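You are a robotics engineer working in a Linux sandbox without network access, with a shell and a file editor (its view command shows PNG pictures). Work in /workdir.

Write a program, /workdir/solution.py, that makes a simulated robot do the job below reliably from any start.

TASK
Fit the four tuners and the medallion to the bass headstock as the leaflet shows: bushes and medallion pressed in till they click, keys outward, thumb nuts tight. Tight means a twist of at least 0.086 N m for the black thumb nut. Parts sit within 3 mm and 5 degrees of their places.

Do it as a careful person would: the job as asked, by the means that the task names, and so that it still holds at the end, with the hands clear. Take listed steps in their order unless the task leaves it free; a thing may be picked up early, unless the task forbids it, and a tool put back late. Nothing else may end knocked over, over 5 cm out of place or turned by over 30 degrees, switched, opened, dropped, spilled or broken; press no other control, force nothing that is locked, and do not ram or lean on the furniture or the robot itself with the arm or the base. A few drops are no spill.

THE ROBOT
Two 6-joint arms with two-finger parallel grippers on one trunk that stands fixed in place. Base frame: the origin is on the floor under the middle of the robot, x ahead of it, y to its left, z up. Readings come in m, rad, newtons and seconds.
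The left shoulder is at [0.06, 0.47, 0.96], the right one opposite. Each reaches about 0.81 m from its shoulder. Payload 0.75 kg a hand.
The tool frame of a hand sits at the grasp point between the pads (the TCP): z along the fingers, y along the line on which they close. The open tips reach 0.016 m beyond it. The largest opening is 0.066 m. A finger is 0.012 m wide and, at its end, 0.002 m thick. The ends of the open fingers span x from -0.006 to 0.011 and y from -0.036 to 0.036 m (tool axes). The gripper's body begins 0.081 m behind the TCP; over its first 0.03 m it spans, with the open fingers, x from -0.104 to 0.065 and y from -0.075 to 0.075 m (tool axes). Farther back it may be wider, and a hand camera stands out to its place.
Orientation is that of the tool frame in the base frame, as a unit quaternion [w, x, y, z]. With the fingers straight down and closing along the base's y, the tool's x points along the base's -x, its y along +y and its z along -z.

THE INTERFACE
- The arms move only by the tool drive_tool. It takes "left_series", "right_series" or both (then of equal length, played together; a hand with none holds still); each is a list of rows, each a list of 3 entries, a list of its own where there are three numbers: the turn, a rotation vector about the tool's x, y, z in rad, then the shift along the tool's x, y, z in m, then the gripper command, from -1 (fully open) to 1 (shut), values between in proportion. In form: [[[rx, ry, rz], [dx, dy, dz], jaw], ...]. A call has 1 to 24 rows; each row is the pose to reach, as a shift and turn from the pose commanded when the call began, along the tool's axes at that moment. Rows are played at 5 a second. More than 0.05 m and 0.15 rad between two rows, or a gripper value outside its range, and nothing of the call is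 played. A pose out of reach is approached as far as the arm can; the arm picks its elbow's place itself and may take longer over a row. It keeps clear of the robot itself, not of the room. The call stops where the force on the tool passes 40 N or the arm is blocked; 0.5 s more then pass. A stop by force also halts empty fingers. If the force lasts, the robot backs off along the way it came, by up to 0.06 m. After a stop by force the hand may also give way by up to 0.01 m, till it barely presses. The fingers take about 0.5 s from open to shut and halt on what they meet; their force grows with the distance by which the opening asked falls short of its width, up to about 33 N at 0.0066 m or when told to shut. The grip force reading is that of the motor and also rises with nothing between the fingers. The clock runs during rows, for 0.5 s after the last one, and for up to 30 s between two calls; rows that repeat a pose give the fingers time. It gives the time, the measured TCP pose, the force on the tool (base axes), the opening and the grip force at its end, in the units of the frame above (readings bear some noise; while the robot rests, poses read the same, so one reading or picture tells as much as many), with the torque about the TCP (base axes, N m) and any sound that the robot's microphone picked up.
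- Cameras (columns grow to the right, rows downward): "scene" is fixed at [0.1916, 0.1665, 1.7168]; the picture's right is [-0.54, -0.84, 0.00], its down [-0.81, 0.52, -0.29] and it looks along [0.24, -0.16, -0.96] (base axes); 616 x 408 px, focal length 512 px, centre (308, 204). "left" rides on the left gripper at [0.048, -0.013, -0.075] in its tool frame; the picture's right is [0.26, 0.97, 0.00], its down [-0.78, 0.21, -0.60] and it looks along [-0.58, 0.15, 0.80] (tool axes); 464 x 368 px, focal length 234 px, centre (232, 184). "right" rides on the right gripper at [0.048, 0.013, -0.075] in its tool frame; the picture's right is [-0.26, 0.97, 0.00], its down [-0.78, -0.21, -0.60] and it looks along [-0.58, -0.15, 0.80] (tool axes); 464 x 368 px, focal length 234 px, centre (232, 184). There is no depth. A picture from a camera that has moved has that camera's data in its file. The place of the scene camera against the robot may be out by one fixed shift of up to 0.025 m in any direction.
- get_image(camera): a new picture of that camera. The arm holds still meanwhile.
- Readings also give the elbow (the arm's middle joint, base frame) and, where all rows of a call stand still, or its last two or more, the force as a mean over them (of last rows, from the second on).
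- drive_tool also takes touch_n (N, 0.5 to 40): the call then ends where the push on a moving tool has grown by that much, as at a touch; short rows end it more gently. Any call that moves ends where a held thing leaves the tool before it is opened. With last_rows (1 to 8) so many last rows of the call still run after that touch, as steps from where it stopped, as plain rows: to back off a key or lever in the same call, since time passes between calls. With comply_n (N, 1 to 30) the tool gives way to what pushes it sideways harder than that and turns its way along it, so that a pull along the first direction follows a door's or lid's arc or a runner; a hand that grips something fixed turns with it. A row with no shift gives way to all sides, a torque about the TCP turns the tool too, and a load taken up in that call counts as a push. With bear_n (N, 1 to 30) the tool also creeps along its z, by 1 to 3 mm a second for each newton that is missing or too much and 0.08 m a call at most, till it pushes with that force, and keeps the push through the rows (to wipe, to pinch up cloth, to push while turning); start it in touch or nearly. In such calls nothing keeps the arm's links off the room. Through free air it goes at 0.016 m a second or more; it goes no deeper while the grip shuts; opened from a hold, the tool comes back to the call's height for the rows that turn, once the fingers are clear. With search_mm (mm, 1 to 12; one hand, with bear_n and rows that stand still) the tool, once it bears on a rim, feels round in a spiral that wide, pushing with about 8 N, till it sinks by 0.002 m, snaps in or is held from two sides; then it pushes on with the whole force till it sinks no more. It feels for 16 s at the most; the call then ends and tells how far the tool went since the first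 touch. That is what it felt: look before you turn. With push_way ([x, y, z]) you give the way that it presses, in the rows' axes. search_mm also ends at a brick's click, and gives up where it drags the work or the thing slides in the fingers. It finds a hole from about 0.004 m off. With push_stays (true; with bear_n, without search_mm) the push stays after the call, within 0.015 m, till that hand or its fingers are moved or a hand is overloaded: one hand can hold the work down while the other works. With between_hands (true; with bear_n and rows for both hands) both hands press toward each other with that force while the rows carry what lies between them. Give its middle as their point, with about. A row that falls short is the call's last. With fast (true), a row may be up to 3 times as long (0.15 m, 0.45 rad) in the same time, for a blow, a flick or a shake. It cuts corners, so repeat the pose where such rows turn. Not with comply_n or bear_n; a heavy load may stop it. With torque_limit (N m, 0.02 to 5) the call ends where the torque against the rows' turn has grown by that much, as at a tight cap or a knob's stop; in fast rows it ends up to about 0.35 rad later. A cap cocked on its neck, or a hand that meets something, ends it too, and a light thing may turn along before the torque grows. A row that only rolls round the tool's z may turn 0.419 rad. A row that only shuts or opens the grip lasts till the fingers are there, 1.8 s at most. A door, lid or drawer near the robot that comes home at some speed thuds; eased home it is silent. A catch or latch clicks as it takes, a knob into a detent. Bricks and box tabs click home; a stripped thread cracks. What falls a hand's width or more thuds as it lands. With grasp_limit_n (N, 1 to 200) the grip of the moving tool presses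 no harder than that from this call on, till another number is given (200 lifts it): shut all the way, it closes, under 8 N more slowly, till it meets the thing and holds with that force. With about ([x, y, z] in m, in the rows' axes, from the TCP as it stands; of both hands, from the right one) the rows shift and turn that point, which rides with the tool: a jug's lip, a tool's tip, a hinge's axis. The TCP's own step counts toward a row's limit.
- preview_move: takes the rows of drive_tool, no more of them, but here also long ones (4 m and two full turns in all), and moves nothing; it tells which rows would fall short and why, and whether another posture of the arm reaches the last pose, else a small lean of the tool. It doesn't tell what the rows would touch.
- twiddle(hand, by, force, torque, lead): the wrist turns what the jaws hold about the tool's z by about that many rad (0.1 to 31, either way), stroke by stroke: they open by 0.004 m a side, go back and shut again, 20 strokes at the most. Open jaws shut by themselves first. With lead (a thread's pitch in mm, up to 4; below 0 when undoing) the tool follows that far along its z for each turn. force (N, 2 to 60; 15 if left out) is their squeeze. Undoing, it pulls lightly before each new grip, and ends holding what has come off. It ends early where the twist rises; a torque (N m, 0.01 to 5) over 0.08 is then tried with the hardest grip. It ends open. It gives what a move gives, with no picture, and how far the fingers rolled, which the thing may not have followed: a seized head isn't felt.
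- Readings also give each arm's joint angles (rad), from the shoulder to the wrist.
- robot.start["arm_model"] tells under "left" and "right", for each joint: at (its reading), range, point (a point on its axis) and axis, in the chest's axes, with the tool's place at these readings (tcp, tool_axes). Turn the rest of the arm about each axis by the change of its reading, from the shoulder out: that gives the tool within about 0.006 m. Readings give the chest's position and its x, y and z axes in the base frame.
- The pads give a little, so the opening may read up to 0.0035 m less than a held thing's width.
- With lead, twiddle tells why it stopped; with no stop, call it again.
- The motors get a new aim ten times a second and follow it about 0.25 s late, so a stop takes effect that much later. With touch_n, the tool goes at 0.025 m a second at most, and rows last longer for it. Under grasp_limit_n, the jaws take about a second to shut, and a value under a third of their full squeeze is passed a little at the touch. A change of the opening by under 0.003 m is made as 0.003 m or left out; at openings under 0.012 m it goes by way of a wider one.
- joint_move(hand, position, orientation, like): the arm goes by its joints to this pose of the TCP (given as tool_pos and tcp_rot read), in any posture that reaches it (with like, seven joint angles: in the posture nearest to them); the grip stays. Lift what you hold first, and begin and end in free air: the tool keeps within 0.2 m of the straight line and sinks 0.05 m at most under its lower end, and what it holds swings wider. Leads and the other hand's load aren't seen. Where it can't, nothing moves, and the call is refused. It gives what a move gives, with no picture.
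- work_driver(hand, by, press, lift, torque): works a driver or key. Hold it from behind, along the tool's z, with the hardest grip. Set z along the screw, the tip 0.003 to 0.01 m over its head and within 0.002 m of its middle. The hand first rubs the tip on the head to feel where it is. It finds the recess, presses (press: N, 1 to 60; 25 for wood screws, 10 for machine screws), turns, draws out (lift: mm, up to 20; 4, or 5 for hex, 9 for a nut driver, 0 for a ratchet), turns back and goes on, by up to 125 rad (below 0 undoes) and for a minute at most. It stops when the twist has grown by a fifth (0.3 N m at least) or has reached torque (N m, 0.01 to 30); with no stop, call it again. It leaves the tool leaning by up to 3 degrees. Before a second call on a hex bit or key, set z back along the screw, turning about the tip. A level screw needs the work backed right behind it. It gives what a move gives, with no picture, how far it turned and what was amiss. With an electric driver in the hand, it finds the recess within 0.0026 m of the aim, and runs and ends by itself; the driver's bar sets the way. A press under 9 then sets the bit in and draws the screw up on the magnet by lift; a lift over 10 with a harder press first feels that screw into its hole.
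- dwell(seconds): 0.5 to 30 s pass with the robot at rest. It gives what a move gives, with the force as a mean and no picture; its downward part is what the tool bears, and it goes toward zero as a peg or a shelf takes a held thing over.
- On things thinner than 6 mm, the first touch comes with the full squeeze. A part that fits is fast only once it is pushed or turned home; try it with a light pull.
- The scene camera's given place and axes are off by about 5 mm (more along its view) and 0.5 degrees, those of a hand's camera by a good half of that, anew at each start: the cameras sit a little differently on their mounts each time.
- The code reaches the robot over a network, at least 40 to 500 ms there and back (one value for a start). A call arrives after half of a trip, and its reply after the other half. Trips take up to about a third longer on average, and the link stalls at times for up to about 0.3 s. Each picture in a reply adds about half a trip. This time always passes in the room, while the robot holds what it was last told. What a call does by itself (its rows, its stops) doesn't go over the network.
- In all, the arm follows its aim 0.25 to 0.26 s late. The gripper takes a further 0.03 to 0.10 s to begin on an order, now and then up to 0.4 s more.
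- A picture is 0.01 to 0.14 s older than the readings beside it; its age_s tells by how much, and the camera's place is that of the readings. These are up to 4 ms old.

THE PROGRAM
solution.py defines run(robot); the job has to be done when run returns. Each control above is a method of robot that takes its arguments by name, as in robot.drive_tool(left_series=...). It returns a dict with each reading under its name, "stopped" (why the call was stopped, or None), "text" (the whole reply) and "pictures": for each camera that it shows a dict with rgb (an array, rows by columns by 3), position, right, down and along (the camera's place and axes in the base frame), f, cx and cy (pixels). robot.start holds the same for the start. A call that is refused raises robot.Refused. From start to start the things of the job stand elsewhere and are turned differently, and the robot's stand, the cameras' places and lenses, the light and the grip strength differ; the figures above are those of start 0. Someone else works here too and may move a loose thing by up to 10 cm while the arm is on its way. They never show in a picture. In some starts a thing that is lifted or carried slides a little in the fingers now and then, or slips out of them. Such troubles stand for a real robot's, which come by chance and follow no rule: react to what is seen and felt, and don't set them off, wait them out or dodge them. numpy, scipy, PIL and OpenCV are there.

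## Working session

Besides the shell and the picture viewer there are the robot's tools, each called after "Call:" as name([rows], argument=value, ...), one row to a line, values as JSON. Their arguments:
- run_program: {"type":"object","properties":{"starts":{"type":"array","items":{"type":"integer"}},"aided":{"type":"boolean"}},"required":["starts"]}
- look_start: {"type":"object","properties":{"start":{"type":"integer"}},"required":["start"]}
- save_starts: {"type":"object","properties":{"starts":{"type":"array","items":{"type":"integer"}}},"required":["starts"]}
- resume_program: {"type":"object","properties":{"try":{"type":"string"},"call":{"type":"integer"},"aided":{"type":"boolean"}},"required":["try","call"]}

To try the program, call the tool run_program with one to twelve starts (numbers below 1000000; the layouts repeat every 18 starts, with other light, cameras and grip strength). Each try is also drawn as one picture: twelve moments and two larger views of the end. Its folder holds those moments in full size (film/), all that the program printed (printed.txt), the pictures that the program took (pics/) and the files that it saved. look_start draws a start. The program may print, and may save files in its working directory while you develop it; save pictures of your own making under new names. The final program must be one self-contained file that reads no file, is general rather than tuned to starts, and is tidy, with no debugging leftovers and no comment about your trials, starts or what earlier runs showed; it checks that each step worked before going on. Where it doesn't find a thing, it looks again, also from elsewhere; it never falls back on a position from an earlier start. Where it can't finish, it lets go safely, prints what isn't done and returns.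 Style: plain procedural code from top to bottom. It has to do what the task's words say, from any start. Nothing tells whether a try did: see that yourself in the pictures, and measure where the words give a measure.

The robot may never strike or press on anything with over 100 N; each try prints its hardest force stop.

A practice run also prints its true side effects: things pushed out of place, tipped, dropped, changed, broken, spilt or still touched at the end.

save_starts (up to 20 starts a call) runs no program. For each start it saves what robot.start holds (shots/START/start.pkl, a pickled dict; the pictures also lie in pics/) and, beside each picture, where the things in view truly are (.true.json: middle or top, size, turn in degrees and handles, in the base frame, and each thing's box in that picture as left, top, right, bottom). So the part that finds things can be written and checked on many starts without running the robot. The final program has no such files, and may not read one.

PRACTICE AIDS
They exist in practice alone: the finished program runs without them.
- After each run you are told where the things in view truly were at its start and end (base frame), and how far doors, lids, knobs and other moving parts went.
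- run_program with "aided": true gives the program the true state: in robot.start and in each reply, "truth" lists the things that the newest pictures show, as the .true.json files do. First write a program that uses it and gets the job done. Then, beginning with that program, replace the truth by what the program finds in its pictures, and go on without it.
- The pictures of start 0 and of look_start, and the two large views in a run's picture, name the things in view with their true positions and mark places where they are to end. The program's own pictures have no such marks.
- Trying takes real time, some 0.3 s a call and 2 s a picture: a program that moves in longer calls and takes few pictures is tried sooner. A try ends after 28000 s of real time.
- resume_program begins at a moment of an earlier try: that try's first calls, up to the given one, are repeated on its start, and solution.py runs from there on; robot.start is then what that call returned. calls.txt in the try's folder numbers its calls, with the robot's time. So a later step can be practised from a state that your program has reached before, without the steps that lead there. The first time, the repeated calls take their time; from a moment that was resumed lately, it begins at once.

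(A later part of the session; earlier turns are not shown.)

```bash
cd /workdir && cat src/c_see.py src/d_cal.py
```

```text
# ---------------------------------------------------------------- shapes
# A shape is a list of edge points, each with its outward normal, its tangent and the colour
# in which the inside exceeds the outside. A thing's pose is a 4 x 4 matrix.

BRIGHT = np.array([0.4, 0.5, 0.1])
DARK = -BRIGHT
BLUISH = np.array([-0.6, 0.0, 1.0])
ANY = np.zeros(3)


def curve(points, tangents, z, tint):
    """A level outline in mm, running anticlockwise round its inside."""
    tangents = np.c_[tangents / norm(tangents)[:, None], np.zeros(len(points))]
    points = np.c_[points, np.full(len(points), z)] * MM
    return np.stack([points, np.cross(tangents, UP), tangents, np.tile(tint, (len(points), 1))], 1)


def ring(radius, tint, centre=(0, 0), z=0, count=32):
    angles = np.arange(count) * 2 * np.pi / count
    spokes = np.c_[np.cos(angles), np.sin(angles)]
    return curve(centre + spokes * radius, spokes[:, ::-1] * [-1, 1] * radius, z, tint)


def line(a, b, tint, z=0, count=12):
    return curve(np.linspace(a, b, count), np.tile(np.subtract(b, a), (count, 1)), z, tint)


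def smooth_outline(points, tint, z=0):
    lengths = np.r_[0, np.cumsum(norm(np.diff(points, axis=0)))]
    spline, along = CubicSpline(lengths, points), np.arange(2, lengths[-1] - 2, 3)
    return curve(spline(along), spline(along, 1), z, tint)


def pose_at(place, axes=np.eye(3)):
    return np.block([[axes, np.reshape(place, (3, 1))], [np.zeros(3), 1]])


def posed(shape, pose):
    result = shape.copy()
    result[:, :3] = shape[:, :3] @ pose[:3, :3].T
    result[:, 0] += pose[:3, 3]
    return result


def spot_on(pose, x=0, y=0, z=0):
    """The place of a thing's point, given in mm along its own axes."""
    return pose[:3] @ [x * MM, y * MM, z * MM, 1]


def turn_of(pose):
    return np.arctan2(pose[1, 0], pose[0, 0])


def tilt_of(pose):
    return np.arccos(np.clip(pose[2, 2], -1, 1))


def moved(pose, step):
    """A pose shifted by the first three numbers and turned about its origin by the last three."""
    return pose_at(spot_on(pose) + step[:3], rot(step[3:]) @ pose[:3, :3])


HOLES = np.array([[21, 25], [21, -45], [-21, 45], [-21, -25]])
HOLE_RADIUS = 8.85
MEDALLION_HOLE = np.array([0, -87])
HEAD_OUTLINE = smooth_outline([
    (-21, -104.2), (-22.7, -93.9), (-26.5, -86.5), (-33.8, -80.1), (-38.7, -72.5), (-41.1, -62.5), (-41.9, -50),
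    (-42.4, -25), (-42.6, 0), (-42.6, 30), (-42.9, 50), (-43, 60), (-42.3, 68.8), (-39.7, 76.2), (-34.5, 80.8),
    (-26.3, 82.5), (-15.1, 80.7), (-3.7, 80.2), (6.2, 81.8), (16.2, 83.6), (27.5, 82.4), (34.4, 79.8), (39.6, 74.9),
    (42.1, 68.7), (43.1, 60), (42.9, 50), (42.6, 30), (42.6, 0), (42.6, -25), (42.3, -50), (41.6, -62.5),
    (38.9, -72.8), (33.2, -81), (26.4, -87), (22.6, -94), (20.9, -104.2)], BRIGHT)
BARE_HEAD = np.concatenate([HEAD_OUTLINE, ring(2.8, DARK, MEDALLION_HOLE, count=12)]
                           + [ring(HOLE_RADIUS, DARK, hole) for hole in HOLES])

STUD_OFFSET = 23.05
STUD_HEIGHT = 14
WORM = (0, -16.5, 6.5)
KEY_EDGE = np.array([(35.0, 4), (38, 9.6), (42.5, 14.6), (49, 16.5), (56, 13.6), (60.8, 7.3)])
PLATE = np.concatenate([
    line((15, -10), (15, 28), ANY, count=16), line((11, 32), (-11, 32), ANY), line((-15, 28), (-15, -10), ANY, count=16),
    ring(9.2, ANY), ring(2.65, ANY, (0, STUD_OFFSET), count=12),
    smooth_outline(np.r_[KEY_EDGE * [1, -1], [(62.3, 0)], KEY_EDGE[::-1]] + WORM[:2], ANY, 7.5)])

FINGER_EDGES = [((8.8, 3.38, 13.18), (14.98, 16.34, -16.9), 20),
                ((-2.61, 0.39, 11.63), (-24.25, 6.45, -46.97), 28),
                ((5.8, 0.04, 15.9), (1.26, 0.03, 15.7), 4)]
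FINGER_BODIES = [[(8.2, 0, 16), (8.2, 2.2, 16), (-1.2, 0, 16), (-28, 7.5, -57), (20, 5.4, -38), (19.5, 25.8, -39),
                  (20, 34, -57), (20, 7, -57)],
                 [(x, y, z) for y in (6, 24.5) for x, z in ((20, -37), (26, -42), (29.6, -47.5), (29.5, -53), (15, -75))]]


def finger_shape(gap):
    rows = []
    for side in (1, -1):
        for a, b, count in FINGER_EDGES:
            for point in np.linspace(a, b, count):
                rows.append([(point + [0, gap / 2 / MM, 0]) * MM, point - [3, 4, -15], np.subtract(b, a), DARK]
                            * np.array([[1, side, 1]] * 3 + [[1, 1, 1]]))
    rows = np.array(rows)
    rows[:, 1:3] /= norm(rows[:, 1:3])[..., None]
    return rows


# ---------------------------------------------------------------- pictures

def mount(hand):
    """The place and axes of a hand's camera in the tool frame."""
    errors = state["errors"][hand]
    along = np.array([-0.5766, 0.1545 * SIDE[hand], 0.8023])
    right = np.cross(along, UP) / norm(along[:2])
    return ([0.048, -0.0128 * SIDE[hand], -0.075] + errors[6:9],
            rot(errors[9:]) @ np.array([right, np.cross(along, right), along]).T)


def take(hand):
    picture = state["robot"].get_image(camera=hand)["pictures"][hand]
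    return {"hand": hand, "q": read_joints(hand), "gap": float(reading(hand, "finger_gap")), "slack": np.zeros(6),
            "rgb": cv2.GaussianBlur(np.asarray(picture["rgb"], np.float32), (0, 0), 0.7),
            "f": picture["f"], "centre": np.array([picture["cx"], picture["cy"]]) - 0.5}


def shot_chain(shot):
    return chain(shot["hand"], shot["q"] + state["errors"][shot["hand"]][:6] + shot["slack"])


def camera(shot):
    place, axes, _ = shot_chain(shot)
    offset, turn = mount(shot["hand"])
    return place + axes @ offset, axes @ turn


def project(shot, eye, points):
    seen = (points - eye[0]) @ eye[1]
    return seen[..., :2] / np.maximum(seen[..., 2:], 0.004) * shot["f"] + shot["centre"]


def on_level(shot, pixels, z):
    """Where the rays through some pixels meet the height z."""
    origin, axes = camera(shot)
    rays = np.c_[(pixels - shot["centre"]) / shot["f"], np.ones(len(pixels))] @ axes.T
    return origin + rays * (z - origin[2]) / np.minimum(rays[:, 2:], -0.05)


def sample(image, pixels, how=cv2.INTER_LINEAR):
    return cv2.remap(image, pixels.astype(np.float32), None, how)


def clear_view(shot):
    """A mask of the pixels that the fingers leave free."""
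    free = np.ones(shot["rgb"].shape[:2], np.uint8)
    for side in (1, -1):
        for body in FINGER_BODIES:
            corners = (np.array(body) * MM + [0, shot["gap"] / 2, 0]) * [1, side, 1]
            pixels = project(shot, mount(shot["hand"]), corners)
            cv2.fillConvexPoly(free, cv2.convexHull(pixels.round().astype(np.int32)), 0)
    return cv2.erode(free, np.ones((5, 5), np.uint8), borderValue=0)


def outline_pixels(shot, eye, shape):
    """A shape's points in a picture, with their outward normals there."""
    pixels = project(shot, eye, shape[:, 0])
    across = (project(shot, eye, shape[:, 0] + shape[:, 2] * 1e-4) - pixels)[:, ::-1] * [1, -1]
    outward = project(shot, eye, shape[:, 0] + shape[:, 1] * 1e-4) - pixels
    return pixels, across * (np.sign(np.sum(across * outward, 1)) / (norm(across) + 1e-12))[:, None]


def trace(shot, eye, shape, reach, free):
    """Seeks each point's edge within reach pixels: gives the points found, their pixels and their normals."""
    pixels, normals = outline_pixels(shot, eye, shape)
    steps = np.arange(-reach - 1, reach + 1.01, 0.25)
    grid = pixels[:, None] + normals[:, None] * steps[:, None]
    colours = sample(shot["rgb"], grid, cv2.INTER_CUBIC)
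    drop = colours[:, :-6] - colours[:, 6:]
    tints = shape[:, 3]
    strength = np.where(tints.any(1)[:, None], np.einsum("nsc,nc->ns", drop, tints), norm(drop) * 0.6)
    peak = strength[:, 1:-1].argmax(1) + 1
    before, best, after = (strength[np.arange(len(peak)), peak + k] for k in (-1, 0, 1))
    shift = steps[peak + 3] + 0.125 * (before - after) / np.minimum(before - 2 * best + after, -1e-9)
    found = (best >= before) & (best >= after) & (best > 6) & sample(free, grid, cv2.INTER_NEAREST).all(1)
    return found, (pixels + normals * shift[:, None])[found], normals[found]


def misfit(shot, eye, points, pixels, normals):
    """How far points lie off their edges, in pixels, and how that grows as they shift."""
    seen = (points - eye[0]) @ eye[1]
    slope = np.c_[normals, -np.sum(normals * seen[:, :2], 1) / seen[:, 2]] * shot["f"] / seen[:, 2:]
    return np.sum((project(shot, eye, points) - pixels) * normals, 1), slope @ eye[1].T


def about(origin, points, slope):
    """How the misfit grows as the points shift together and turn about origin."""
    return np.c_[slope, np.cross(points - origin, slope)]


def trust(miss):
    """Weights that leave stray edges out of a fit."""
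    scale = max(0.3, 2 * np.median(abs(miss))) if len(miss) else 1
    return 4 / (1 + (miss / scale)**2)


# ---------------------------------------------------------------- calibration

def calibrate_mount(hand, shots):
    """Finds how the camera sits on the hand from the outline of the fingers."""
    errors = state["errors"][hand]
    errors[6:] = 0
    first = shots[0]
    shape, eye = finger_shape(first["gap"]), mount(hand)
    normals = outline_pixels(first, eye, shape)[1] * 3
    shifts = np.mgrid[-11:12, -10:11, -14:15].reshape(3, -1).T * MM
    pixels = project(first, eye, shape[:, 0] - shifts[:, None])
    light = np.log(first["rgb"] @ BRIGHT + 10)
    contrast = sample(light, pixels + normals) - sample(light, pixels - normals)
    errors[6:9] = shifts[np.clip(contrast, 0, 0.9).sum(1).argmax()]
    doubt = np.repeat([0.005, 0.005], 3)**-2.0
    inside = cv2.erode(np.ones(light.shape, np.uint8), np.ones((5, 5)), borderValue=0)
    for reach in (7, 5, 3, 2, 2):
        matrix, pull, eye = np.diag(doubt), doubt * errors[6:], mount(hand)
        for shot in shots:
            shape = finger_shape(shot["gap"])
            found, pixels, normals = trace(shot, eye, shape, reach, inside)
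            miss, slope = misfit(shot, eye, shape[found, 0], pixels, normals)
            rows = -about(eye[0], shape[found, 0], slope)
            matrix += rows.T * trust(miss) @ rows
            pull += rows.T * trust(miss) @ miss
        errors[6:] -= np.linalg.solve(matrix, pull)


def dark_spots(shot):
    """The centres and radii, in pixels, of round dark spots on a light ground."""
    grey = shot["rgb"][..., :2].mean(2)
    ground = cv2.morphologyEx(grey, cv2.MORPH_CLOSE, np.ones((41, 41), np.uint8))
    spots = []
    for level in (0.62, 0.72, 0.52, 0.8):
        for contour in cv2.findContours((grey < level * ground).astype(np.uint8), cv2.RETR_LIST, cv2.CHAIN_APPROX_NONE)[0]:
            if 18 <= len(contour) <= 160 and cv2.contourArea(contour, True) < 0:
                (x, y), (narrow, wide), _ = cv2.fitEllipse(contour)
                is_round = narrow > 0.5 * wide and abs(cv2.contourArea(contour) / (np.pi * narrow * wide / 4) - 1) < 0.04
                if is_round and all(np.hypot(x - a, y - b) > r for a, b, r in spots):
                    spots.append((x, y, wide / 2))
    return np.array(spots).reshape(-1, 3)


def spot_head(shot):
    """Finds the headstock by the pattern of its four holes: gives its pose and the holes' pixels, or None."""
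    spots, eye = dark_spots(shot), camera(shot)
    flat = (on_level(shot, spots[:, :2], eye[0][2] - 1) - eye[0])[:, :2] @ [1, 1j]
    pattern = HOLES @ [1, 1j] * MM
    best, best_cost = None, np.inf
    for i, j in np.argwhere(~np.eye(len(spots), dtype=bool)):
        factor, middle = (flat[i] - flat[j]) / (pattern[1] - pattern[2]), (flat[i] + flat[j]) / 2
        drop = 1 / abs(factor)
        gaps = abs((middle + factor * pattern)[:, None] - flat) * drop
        if gaps.min(1).max() > 7 * MM:
            continue
        pose = pose_at(eye[0] + drop * np.array([middle.real, middle.imag, -1]), rot_z(np.angle(factor)))
        holes = spots[gaps.argmin(1)]
        depths = (np.array([spot_on(pose, *hole) for hole in HOLES]) - eye[0]) @ eye[1][:, 2]
        if abs(holes[:, 2] * depths / shot["f"] / MM / HOLE_RADIUS - 1.03).max() > 0.3:
            continue
        probes = np.array([[spot_on(pose, x, y) for x in range(-12, 13, 4)] for y in (0, -100, 100)])
        face, neck, beyond = np.median(sample(shot["rgb"], project(shot, eye, probes)), 1)
        cost = gaps.min(1).max() / MM + (norm(neck - face) - norm(beyond - face)) / 10
        if cost < best_cost:
            best, best_cost = (pose, holes[:, :2]), cost
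    return best


def adjust(shots):
    """Fits the joints' errors and the headstock's pose to all that the shots show of the headstock."""
    doubt = np.r_[np.tile([1, 1, 1, 3, 3, 3], 2) * DEG, 1, 1, 1, 1]**-2.0
    slack_doubt = (np.repeat([0.05, 0.15], 3) * DEG)**-2.0
    for _ in range(4):
        matrix = np.diag(doubt)
        pull = doubt * np.r_[state["errors"]["left"][:6], state["errors"]["right"][:6], np.zeros(4)]
        own_fits = []
        for shot in shots:
            marks, pixels, normals = shot["marks"]
            points = spot_on(state["head"]) + marks @ state["head"][:3, :3].T
            place, _, jacobian = shot_chain(shot)
            miss, slope = misfit(shot, camera(shot), points, pixels, normals)
            weights = trust(miss)
            own = -about(place, points, slope) @ jacobian
            rows = np.c_[own * (shot["hand"] == "left"), own * (shot["hand"] == "right"),
                         about(spot_on(state["head"]), points, slope)[:, [0, 1, 2, 5]]]
            own_matrix = own.T * weights @ own + np.diag(slack_doubt)
            link = own.T * weights @ rows
            own_step = np.linalg.solve(own_matrix, own.T * weights @ miss + slack_doubt * shot["slack"])
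            own_link = np.linalg.solve(own_matrix, link)
            matrix += rows.T * weights @ rows - link.T @ own_link
            pull += rows.T * weights @ miss - link.T @ own_step
            own_fits.append((own_step, own_link))
            shot["miss"] = miss
        step = -np.linalg.solve(matrix, pull)
        state["errors"]["left"][:6] += step[:6]
        state["errors"]["right"][:6] += step[6:12]
        state["head"] = moved(state["head"], np.r_[step[12:15], 0, 0, step[15]])
        for shot, (own_step, own_link) in zip(shots, own_fits):
            shot["slack"] -= own_step + own_link @ step


def match_holes(shot):
    """Pairs the holes, where they are expected but for a common shift, with dark spots."""
    spots, eye = dark_spots(shot), camera(shot)
    places = np.array([spot_on(state["head"], *hole) for hole in HOLES])
    expected = project(shot, eye, places)
    radii = HOLE_RADIUS * MM * shot["f"] / ((places - eye[0]) @ eye[1][:, 2])
    shifts = spots[:, :2] - expected[:, None]
    alike = (abs(spots[:, 2] / radii[:, None] - 1.03) < 0.3) & (norm(shifts) < 50)
    pairings = [np.argwhere(alike & (norm(shifts - shift) < 0.8 * radii[:, None])) for shift in shifts[alike]]
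    pairs = max(pairings, key=len, default=np.zeros((0, 2), int))
    return pairs[:, 0], spots[pairs[:, 1], :2]


def mark_holes(shot):
    """Notes where a shot shows the headstock's holes; tells whether it does."""
    sighting = spot_head(shot)
    if sighting and norm(spot_on(sighting[0]) - spot_on(state.setdefault("head", sighting[0]))) < 0.08:
        pose, pixels = sighting
        holes = np.arange(4)[::1 if abs(wrap(turn_of(pose) - turn_of(state["head"]))) < np.pi / 2 else -1]
    elif "head" in state:
        holes, pixels = match_holes(shot)
    else:
        return False
    marks = np.c_[HOLES * MM, np.zeros(4)][holes]
    shot["marks"] = (np.repeat(marks, 2, 0), np.repeat(pixels, 2, 0), np.tile(np.eye(2), (len(holes), 1)))
    return len(holes) >= 3


def calibrate_arms(shots):
    for reach in (8, 4, 2, 2):
        for shot in shots:
            found, pixels, normals = trace(shot, camera(shot), posed(BARE_HEAD, state["head"]), reach, clear_view(shot))
            shot["marks"] = (BARE_HEAD[found, 0], pixels, normals)
        adjust(shots)
```

```bash
cd /workdir && cat src/e_survey.py
```

```text
# ---------------------------------------------------------------- looking round

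def reaching(hand, place, least=0.0, point=np.zeros(3), reach=EASY_REACH):
    """The working attitude with the least lean that brings a point of the tool to a place."""
    for lean in np.arange(least, 50 * DEG, DEG):
        axes = flipped(hand, place, lean)
        if norm(wrist_of(hand, place - axes @ point, axes)) <= reach:
            break
    return axes


def in_view(hand, distance, column=0.0):
    """The point of the tool frame that the camera shows just beyond the fingertips, at a distance."""
    offset, view = mount(hand)
    return offset + view @ [column, -0.37, 0.93] * distance


def viewpoint(hand, target, distance, lean=25 * DEG, turn=0.0, column=0.0):
    """The joint angles at which the camera shows target just beyond the fingertips."""
    point = in_view(hand, distance, column)
    for extra in np.arange(0, 40 * DEG, DEG):
        axes = flipped(hand, target, lean + extra) @ rot_z(SIDE[hand] * turn)
        place = target - axes @ point
        axes = flipped(hand, place, lean + extra) @ rot_z(SIDE[hand] * turn)
        if norm(wrist_of(hand, target - axes @ point, axes)) <= REACH:
            break
    return inverse(hand, target - axes @ point, axes)


def look_at(hand, *view):
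    call_in(hand)
    swing(hand, *forward(hand, viewpoint(hand, *view)), gap=FULL_GAP)
    return take(hand)


def look_across(hand, target, distance):
    """Takes three shots of a target between which only the first joint turns, so that they show heights truly."""
    call_in(hand)
    middle, shots = viewpoint(hand, target, distance), []
    step = np.eye(6)[0] * 0.2 * distance / norm((target - SHOULDER[hand])[:2])
    for count in (-1.3, -1, 0, 1):
        swing(hand, *forward(hand, middle + count * step), gap=FULL_GAP)
        if count >= -1:
            shots.append(take(hand))
    return shots


def look_from_side(hand, target):
    """Brings a hand's camera to where it sees the other hand's fingers from the side when they are at target."""
    lean = flipped(other_than(hand), target, np.pi / 2)[:, 2]
    axes = attitude(np.arctan2(lean[1], lean[0]) - SIDE[hand] * np.pi / 2, 62 * DEG, np.pi)
    swing(hand, target - axes @ in_view(hand, 0.19), axes, gap=FULL_GAP)


def park(hand):
    """Moves a hand up and aside, out of the other's way."""
    place = SHOULDER[hand] + [0.34, -0.14 * SIDE[hand], 0.02]
    swing(hand, place, flipped(hand, place, 10 * DEG))


def call_in(hand):
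    """Makes room for a hand."""
    if state["at work"] not in (None, hand):
        park(state["at work"])
    state["at work"] = hand


SEARCH_PLACES = np.array([(x, y, 0.99) for x in (0.48, 0.43, 0.52, 0.35) for y in (0.12, 0.17, 0.07, 0.24, 0.0, -0.08)])
HEAD_VIEWS = [(0.23, 22, 0, 0), (0.2, 40, 0, 0), (0.19, 25, 0, 0.4), (0.19, 25, 0, -0.4), (0.19, 10, 60, 0),
              (0.17, 0, 0, 0), (0.15, 28, 0, 0), (0.15, 12, 0, 0)]


def first_view(hand):
    """A shot that shows the headstock's holes, or None."""
    call_in(hand)
    for attempt, place in enumerate(SEARCH_PLACES):
        if "head" in state:
            shot = look_at(hand, spot_on(state["head"]), 0.24 - 0.02 * (attempt % 4), 27 * DEG, 0, 0.2 * np.sin(attempt))
        else:
            swing(hand, place, reaching(hand, place, 28 * DEG, reach=REACH))
            shot = take(hand)
        calibrate_mount(hand, [shot])
        if mark_holes(shot):
            return shot
    return None


def slack_in(shot):
    """How far the joints have given way in the posture of a shot of the bare headstock."""
    doubt = np.repeat([5 * MM, 1.5 * DEG], 3)
    seen = refine([shot], BARE_HEAD, sweep([shot], BARE_HEAD, spot_on(state["head"]), 0.02, [turn_of(state["head"])])[0],
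                  doubt, (5, 3, 2, 2))
    pose = state["head"] @ np.linalg.inv(seen) @ pose_at(*shot_chain(shot)[:2])
    dbg('SIDE', P6(seen, state["head"]), match([shot], posed(BARE_HEAD, seen)))
    return wrap(inverse(shot["hand"], spot_on(pose), pose[:3, :3]) - shot["q"] - state["errors"][shot["hand"]][:6])


def find_headstock():
    """Finds the headstock and calibrates both arms on it."""
    shots, side_shots = [], []
    for hand in HANDS:
        own = [first_view(hand)]
        if own[0] is None:
            raise RuntimeError("the headstock is not to be seen")
        shots += own
        for distance, lean, turn, column in HEAD_VIEWS:
            adjust(shots)
            own.append(look_at(hand, spot_on(state["head"]), distance, lean * DEG, turn * DEG, column))
            if mark_holes(own[-1]):
                shots.append(own[-1])
        set_gap(hand, 22 * MM)
        calibrate_mount(hand, own[::-1] + [take(hand)])
        adjust(shots)
        look_from_side(hand, spot_on(state["head"], z=45))
        side_shots.append(take(hand))
    state["head"] = max(state["head"], state["head"] @ pose_at(np.zeros(3), rot_z(np.pi)),
                        key=lambda pose: match(shots, posed(BARE_HEAD, pose)))
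    calibrate_arms(shots)
    for shot in side_shots:
        state["side slack"][shot["hand"]] = slack_in(shot)
    dbg('CAL', P6(state["head"], pose_at([0.533, 0.063, 0.784])), np.array([np.median(abs(s['miss'])) for s in shots]), state['errors']['left'][:6] / DEG, state['errors']['right'][:6] / DEG)


def edge_directions(image):
    """How clearly each pixel lies on an edge, as a complex number at twice the angle of the edge's normal."""
    slope = (cv2.Sobel(image, -1, 1, 0) + 1j * cv2.Sobel(image, -1, 0, 1)) / 8
    return np.sum(slope**2, 2) / (np.sum(abs(slope)**2, 2) + 60)


def edges_at(shot, pixels):
    if "edges" not in shot:
        edges = edge_directions(shot["rgb"])
        shot["edges"] = np.dstack([edges.real, edges.imag])
    return sample(shot["edges"], pixels) @ [1, 1j]


def match(shots, shape):
    """How well the edges in some shots run along a placed shape, where it is in view: 1 at the best."""
    total, count = 0, 0
    for shot in shots:
        pixels, normals = outline_pixels(shot, camera(shot), shape)
        free = sample(clear_view(shot), pixels[None], cv2.INTER_NEAREST)
        total += np.sum(free * edges_at(shot, pixels[None]) * (normals @ [1, -1j])**2).real
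        count += max(free.sum(), 0.4 * len(shape))
    return total / count


def sweep(shots, shape, centre, radius, turns=(0.0,), count=1):
    """The poses near centre, and at its height, at which a shape best matches the edges in some shots."""
    pitch = max(0.5 * MM, 0.8 * norm(centre - camera(shots[0])[0]) / shots[0]["f"])
    size = norm(shape[:, 0, :2]).max()
    half = int((radius + size) / pitch) + 6
    grid = centre + np.dstack([*np.meshgrid(*[np.arange(-half, half + 1)] * 2), np.zeros((2 * half + 1,) * 2)]) * pitch
    views = []
    for shot in shots:
        pixels = project(shot, camera(shot), grid)
        free = cv2.erode(sample(clear_view(shot), pixels, cv2.INTER_NEAREST), np.ones((3, 3)))
        views.append((shot, camera(shot), edge_directions(sample(shot["rgb"], pixels, cv2.INTER_CUBIC)) * free))
    best, best_turn = np.full(grid.shape[:2], -np.inf), np.zeros(grid.shape[:2])
    for turn in turns:
        model, score = posed(shape, pose_at(centre, rot_z(turn))), 0
        for shot, eye, edges in views:
            flat = on_level(shot, project(shot, eye, model[:, 0]), centre[2]) - centre
            cells = (flat[:, :2] / pitch).round().astype(int)
            span = abs(cells).max()
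            stencil = np.zeros((2 * span + 1,) * 2, np.complex64)
            np.add.at(stencil, (cells[:, 1] + span, cells[:, 0] + span), (model[:, 1, :2] @ [1, 1j])**2)
            score += cv2.filter2D(edges.real, -1, stencil.real) + cv2.filter2D(edges.imag, -1, stencil.imag)
        best_turn[score > best] = turn
        best = np.maximum(best, score)
    best[norm(grid - centre) > radius] = -np.inf
    found = []
    while len(found) < count and best.max() > -np.inf:
        cell = np.unravel_index(best.argmax(), best.shape)
        found.append(pose_at(grid[cell], rot_z(best_turn[cell])))
        best[norm(grid - grid[cell]) < min(size, 0.02)] = -np.inf
    return found


RESTING = np.r_[3 * MM, 3 * MM, 0.03 * MM, 0.05 * DEG, 0.05 * DEG, 5 * DEG]


def refine(shots, shape, pose, doubt=RESTING, reaches=(3, 2, 1.5)):
    """Fits a thing's pose to its edges in some shots, starting from a pose that is about right."""
    change, doubt = np.zeros(6), np.array(doubt)**-2.0
    views = [(shot, camera(shot), clear_view(shot)) for shot in shots]
    for reach in reaches:
        matrix, pull, model = np.diag(doubt), doubt * change, posed(shape, moved(pose, change))
        for shot, eye, free in views:
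            found, pixels, normals = trace(shot, eye, model, reach, free)
            miss, slope = misfit(shot, eye, model[found, 0], pixels, normals)
            rows = about(spot_on(pose) + change[:3], model[found, 0], slope)
            matrix += rows.T * trust(miss) @ rows
            pull += rows.T * trust(miss) @ miss
        change -= np.linalg.solve(matrix, pull)
    return moved(pose, change)
```

```bash
cd /workdir && cat src/f_skill.py src/g_bush.py
```

```text
# ---------------------------------------------------------------- finding the parts
# A round part's pose is that of the middle of its top. Heights are in mm over the headstock's face.

TOPS = {"bush": -20, "nut": -7.5, "post": 8, "medallion": -22.5, "plate": -42.2}
LENGTHS = {"bush": 13.7, "nut": 19, "post": 49, "medallion": 10.5}
SHAPES = {"bush": np.r_[ring(7.0, DARK), ring(8.3, BRIGHT)],
          "nut": np.r_[ring(2.65, DARK, count=20), ring(8.2, ANY)],
          "post": np.r_[ring(5.05, ANY, count=20), ring(10.9, BRIGHT, count=37)],
          "medallion": np.r_[ring(7.8, DARK), ring(9.4, BRIGHT)],
          "plate": PLATE}
STUDS = HOLES + np.sign(HOLES[:, :1]) * [0, STUD_OFFSET]
SEATS = {"bush": [(*hole, 2.9) for hole in HOLES[[2, 0, 3, 1]]],
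         "plate": [(*hole, 1.8) for hole in HOLES],
         "nut": [(*stud, 22) for stud in STUDS[[0, 2, 1, 3]]],
         "post": [(*hole, 11.5) for hole in HOLES[[2, 0, 3, 1]]],
         "medallion": [(*MEDALLION_HOLE, 3.8)]}
ALL_TURNS = np.arange(0, 360, 3) * DEG
BENCH_VIEWS = [(x, y) for y in range(-280, 300, 105) for x in (-170, -70, 30, 120) if x < 0 or y > x + 100]
FIXED = np.r_[MM, MM, 0.1 * MM, 0.01 * DEG, 0.01 * DEG, 0.2 * DEG]
AFLOAT = np.r_[3 * MM, 3 * MM, 2 * MM, 0.05 * DEG, 0.05 * DEG, 5 * DEG]
HELD = np.r_[2 * MM, 2 * MM, 1 * MM, 2 * DEG, 2 * DEG, 3 * DEG]


def level(height):
    """The z of a height over the headstock's face."""
    return state["head"][2, 3] + height * MM


def has_colours(kind, shot, pose):
    """Whether the rings round a pose are coloured like the top of such a part."""
    points = np.array([posed(ring(radius, ANY), pose)[:, 0] for radius in (1.2, 5.5, 7.6, 10.5, 13)])
    colours = np.median(sample(shot["rgb"], project(shot, camera(shot), points)), 1) + 1
    core, face, rim, edge, ground = np.log(colours @ BRIGHT)
    blue = np.log(colours[:, 2] / colours[:, 0])
    enamelled = blue[1] > 0.2 and blue[1] > blue[0] + 0.2 and core > face
    return {"bush": rim > max(face, edge) + 0.05 and not enamelled,
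            "nut": face > core + 0.35 and abs(blue[1]) < 0.35,
            "post": min(core, rim) > ground + 0.05,
            "medallion": enamelled,
            "plate": True}[kind]


def is_loose(kind, shots, pose):
    """Whether some shots show a part at a pose that is not one of its seats."""
    place = spot_on(np.linalg.inv(state["head"]) @ pose)[:2] / MM
    return (norm(np.array(SEATS[kind])[:, :2] - place).min() > 14 and match(shots, posed(SHAPES[kind], pose)) > 0.6
            and any(has_colours(kind, shot, pose) for shot in shots))


def find_all(kind, shot, centre, radius):
    """The loose parts of a kind that a shot shows round a place, each with how well it fits."""
    finds = []
    for pose in sweep([shot], SHAPES[kind], centre, radius, ALL_TURNS if kind == "plate" else (0.0,), 8):
        pose = refine([shot], SHAPES[kind], pose)
        on_head = (abs(spot_on(np.linalg.inv(state["head"]) @ pose)[:2]) < [45 * MM, 95 * MM]).all()
        if is_loose(kind, [shot], pose) and not on_head:
            finds.append((match([shot], posed(SHAPES[kind], pose)), pose))
    return finds


def sight(shots, kind, pose, radius, lifts=(0,)):
    """The pose of a part near a given one, lifted by one of so many mm, that matches some shots best, and how well."""
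    shape, turns = SHAPES[kind], turn_of(pose) + np.arange(-9, 10, 3) * DEG if kind == "plate" else (0.0,)
    finds = [refine(shots, shape, sweep(shots, shape, spot_on(pose) + UP * lift * MM, radius, turns)[0],
                    AFLOAT if len(shots) > 1 else RESTING) for lift in lifts]
    scores = [match(shots, posed(shape, find)) for find in finds]
    dbg('sight%d' % len(shots), P6(finds[np.argmax(scores)], pose), round(max(scores), 2))
    return finds[np.argmax(scores)], max(scores)


def survey(wanted, start):
    """Looks the bench over, from a place outward, till it has seen the wanted number of each kind of part."""
    finds = {kind: [] for kind in wanted}
    for shift, distance in ((0, 0.22), (50, 0.2)):
        targets = [spot_on(state["head"], x + shift / 2, y + shift, -30) for x, y in BENCH_VIEWS]
        for target in sorted(targets, key=lambda target: (target[1] * start[1] < 0, norm(target - start))):
            shot = look_at(HANDS[int(target[1] < 0)], target, distance)
            middle = (camera(shot)[0] + target) / 2
            for kind in wanted:
                finds[kind] += find_all(kind, shot, np.r_[middle[:2], level(TOPS[kind])], 0.7 * distance)
                parts = state["loose"][kind] = []
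                for _, pose in sorted(finds[kind], key=lambda find: -find[0]):
                    if all(norm(spot_on(pose) - spot_on(other)) > 0.015 for other in parts):
                        parts.append(pose)
            if all(len(state["loose"][kind]) >= count for kind, count in wanted.items()):
                for kind in wanted: dbg('SURVEY', kind, [P6(p, state["head"])[:2].round().tolist() for p in state["loose"][kind]])
                return


def lean_for(hand, place):
    return np.arccos(-reaching(hand, place, 18 * DEG, TIP)[2, 2])


def next_part(kind, seat):
    """Picks a loose part for a seat and takes a close look at it; gives the hand for it and its pose."""
    count = len(SEATS[kind]) - SEATS[kind].index(seat)
    start = spot_on(state["head"])
    for _ in range(5):
        if len(state["loose"][kind]) < count:
            survey({kind: count}, start)
        if not state["loose"][kind]:
            break
        state["loose"][kind].sort(key=lambda pose: norm(spot_on(pose) - SHOULDER["left"]))
        pose = state["loose"][kind].pop(0)
        start = spot_on(pose)
        hand = min(HANDS[:1] if kind == "plate" else HANDS,
                   key=lambda hand: max(lean_for(hand, start), lean_for(hand, spot_on(state["head"], *seat))))
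        shots = look_across(hand, spot_on(pose, 20), 0.17) if kind == "plate" else look_across(hand, start, 0.15)
        pose = sight(shots, kind, pose, 0.012)[0]
        if is_loose(kind, shots, pose):
            return hand, pose
        dbg('GONE', kind, start)
    raise RuntimeError(f"no loose {kind} is to be seen")


# ---------------------------------------------------------------- handling

TIP = np.array([3.5, 0, 15.8]) * MM
HEEL = np.array([-0.5, 0, 15.8]) * MM
CRUISE = 34
GRIP_DEPTHS = {"bush": 6, "nut": 7, "post": 7, "medallion": 4}
RIMS = {"bush": 0, "nut": STUD_HEIGHT, "post": 2.9, "medallion": 0}
DEPTHS = {"bush": 3.5, "nut": 4.2, "post": 15, "medallion": 3.8}
PROUD = {"bush": 2, "nut": 4.8, "post": 0, "medallion": 1.5}


def tool_pose(hand):
    return pose_at(*tool(hand))


def rise(hand, point=HEEL, pace=0.02):
    """Takes a point of the tool straight up, over all that stands about."""
    here = where(hand, point)
    if here[2] < level(CRUISE - 4):
        slide(hand, point, np.r_[here[:2], level(CRUISE)], pace=pace)


def travel(hand, point, place, axes, **options):
    """Takes a point of the tool to a place, up and over all that stands about."""
    change = inverse(hand, place - axes @ point, axes) - true_joints(hand)
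    if norm((place - where(hand, point))[:2]) > 0.02 or abs(change).max() > 0.7:
        rise(hand, point)
        swing(hand, np.r_[place[:2], max(place[2], level(CRUISE))] - axes @ point, axes, **options)
    slide(hand, point, place, axes, 0.016, **options)


def feel_down(hand, point, place, depth, turn=lambda: 0.0, patience=20):
    """Pecks lightly round a place with a point of the tool till it sinks below it by depth; gives how far it sank."""
    offset, lowest, misses, stalls = np.zeros(3), -np.inf, 0, 0
    miss = place - where(hand, point)
    while miss[2] < depth and misses < patience and stalls < 6:
        if miss[2] > lowest + 0.5 * MM:
            lowest, stalls = miss[2], 0
        elif miss[2] > 2 * MM:
            stalls += 1
        else:
            misses += 1
            offset = rot_z(2.4 * misses)[:, 0] * 0.35 * MM * np.sqrt(max(misses - 3, 0))
        nudge(hand, point, np.r_[(miss + offset)[:2], -2.5 * MM], turn())
        miss = place - where(hand, point)
        show('peck', hand, point, place)
    return miss[2]


def shut(hand):
    state["taken at"] = where(hand, TIP), tool(hand)[1]
    set_gap(hand, 0, grasp_limit_n=200)


def check_hold(hand, shot, kind, held):
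    """Measures how a thing sits in the fingers."""
    if shot["gap"] < 2 * MM:
        raise RuntimeError(f"the {kind} is not in the fingers")
    pose = refine([shot], SHAPES[kind], tool_pose(hand) @ held, HELD if kind == "plate" else RESTING, (8, 5, 3, 2, 1.5))
    dbg('hold', P6(pose, tool_pose(hand) @ held), round(match([shot], posed(SHAPES[kind], pose)), 2), 'tilt', round(tilt_of(pose) / DEG, 1), 'gap', shot['gap'], truth(kind, spot_on(pose)))
    return np.linalg.inv(tool_pose(hand)) @ pose


def fetch(kind, seat):
    """Takes a round part by its sides and draws it straight up; gives the hand and the part's pose in the tool frame."""
    hand, pose = next_part(kind, seat)
    lean = max(lean_for(hand, spot_on(pose)), lean_for(hand, spot_on(state["head"], *seat) + UP * 5 * MM))
    axes = flipped(hand, spot_on(pose), lean)
    dbg('FETCH', kind, hand, 'lean', round(lean / DEG))
    travel(hand, TIP, spot_on(pose, z=12), axes, gap=0.034)
    pose, score = sight([take(hand)], kind, pose, 0.006)
    if score < 0.45:
        raise RuntimeError(f"the {kind} has been moved")
    goal = spot_on(pose, z=-GRIP_DEPTHS[kind])
    slide(hand, TIP, goal, axes, 0.008)
    settle(hand, TIP, goal, 0.6 * MM, 0.7 * MM)
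    show('at', hand, TIP, goal)
    shut(hand)
    held = check_hold(hand, take(hand), kind, np.linalg.inv(tool_pose(hand)) @ pose)
    rise(hand, spot_on(held, z=-LENGTHS[kind]), 0.008)
    show('held', hand, TIP, goal)
    return hand, held


def head_in(shot):
    """The headstock's pose as a shot shows it."""
    head = refine([shot], np.concatenate([HEAD_OUTLINE, *state["marks"].values()]), state["head"], FIXED)
    dbg('head', P6(head, state["head"]))
    return head


def insert(hand, kind, held, seat):
    """Lowers a held round part past the rim of its seat, and lets go."""
    rim, depth = RIMS[kind], DEPTHS[kind] * MM
    place = spot_on(state["head"], *seat[:2], rim)
    for attempt in range(5):
        for first in [True] * (kind == "post") + [False]:
            lean = np.arccos(-held[2, 2])
            travel(hand, spot_on(held, z=-LENGTHS[kind]), place + UP * 4 * MM, flipped(hand, place, lean))
            shot = take(hand)
            held = check_hold(hand, shot, kind, held)
            if first:
                held = check_swing(hand, held)
        place = spot_on(head_in(shot), *seat[:2], rim)
        if feel_down(hand, spot_on(held, z=-LENGTHS[kind]), place, depth, patience=12 + 4 * attempt) > 0.55 * depth:
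            peek(hand, kind, place)
            set_gap(hand, shot["gap"] + 8 * MM)
            return rise(hand)
    raise RuntimeError(f"the {kind} does not go in")




# ---------------------------------------------------------------- the bushes and the medallion

def press(hand, top, gap, forces, offset):
    """Presses the fingertips on a top, harder and harder, till it clicks; gives how far they skidded sideways."""
    axes, clicks = flipped(hand, top, lean_for(hand, top)), state["clicks"]
    top = top + axes[:, 1] * offset
    travel(hand, HEEL, top + UP * 6 * MM, axes, gap=gap)
    settle(hand, HEEL, top + UP * 1.5 * MM, 0.35 * MM, 0.7 * MM, 12)
    show('over', hand, HEEL, top)
    q, skid = true_joints(hand), 0.0
    for force in forces:
        stopped = play(hand, [steer(hand, q, np.eye(6)[1], -UP * force)] * 4)
        skid = (where(hand, HEEL) - top) @ axes[:, 1]
        show('press %d' % force, hand, HEEL, top)
        if stopped or state["clicks"] > clicks or abs(skid) > 2.2 * MM:
            break
    play(hand, [steer(hand, inverse(hand, top + UP * 7 * MM - axes @ HEEL, axes))] * 2)
    rise(hand)
    return skid


def press_home(kind, seat, clicks):
    """Presses on a part till so many clicks have been heard in all."""
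    hand = state["at work"]
    for attempt in range(6):
        if state["clicks"] >= clicks:
            return
        top = spot_on(head_in(look_at(hand, spot_on(state["head"], *seat), 0.135)), *seat) + UP * MM
        gap = (10.2, 13)[attempt % 2] * MM if kind == "bush" else 0
        skid = press(hand, top, gap, (1, 6, 12, 18, 22, 25, 28)[:5 + attempt], state["press offset"])
        if abs(skid) > 1.5 * MM:
            state["press offset"] -= 0.4 * MM * np.sign(skid)
        peek(hand, kind, top)
    if state["clicks"] < clicks:
        raise RuntimeError(f"the {kind} does not click")
```

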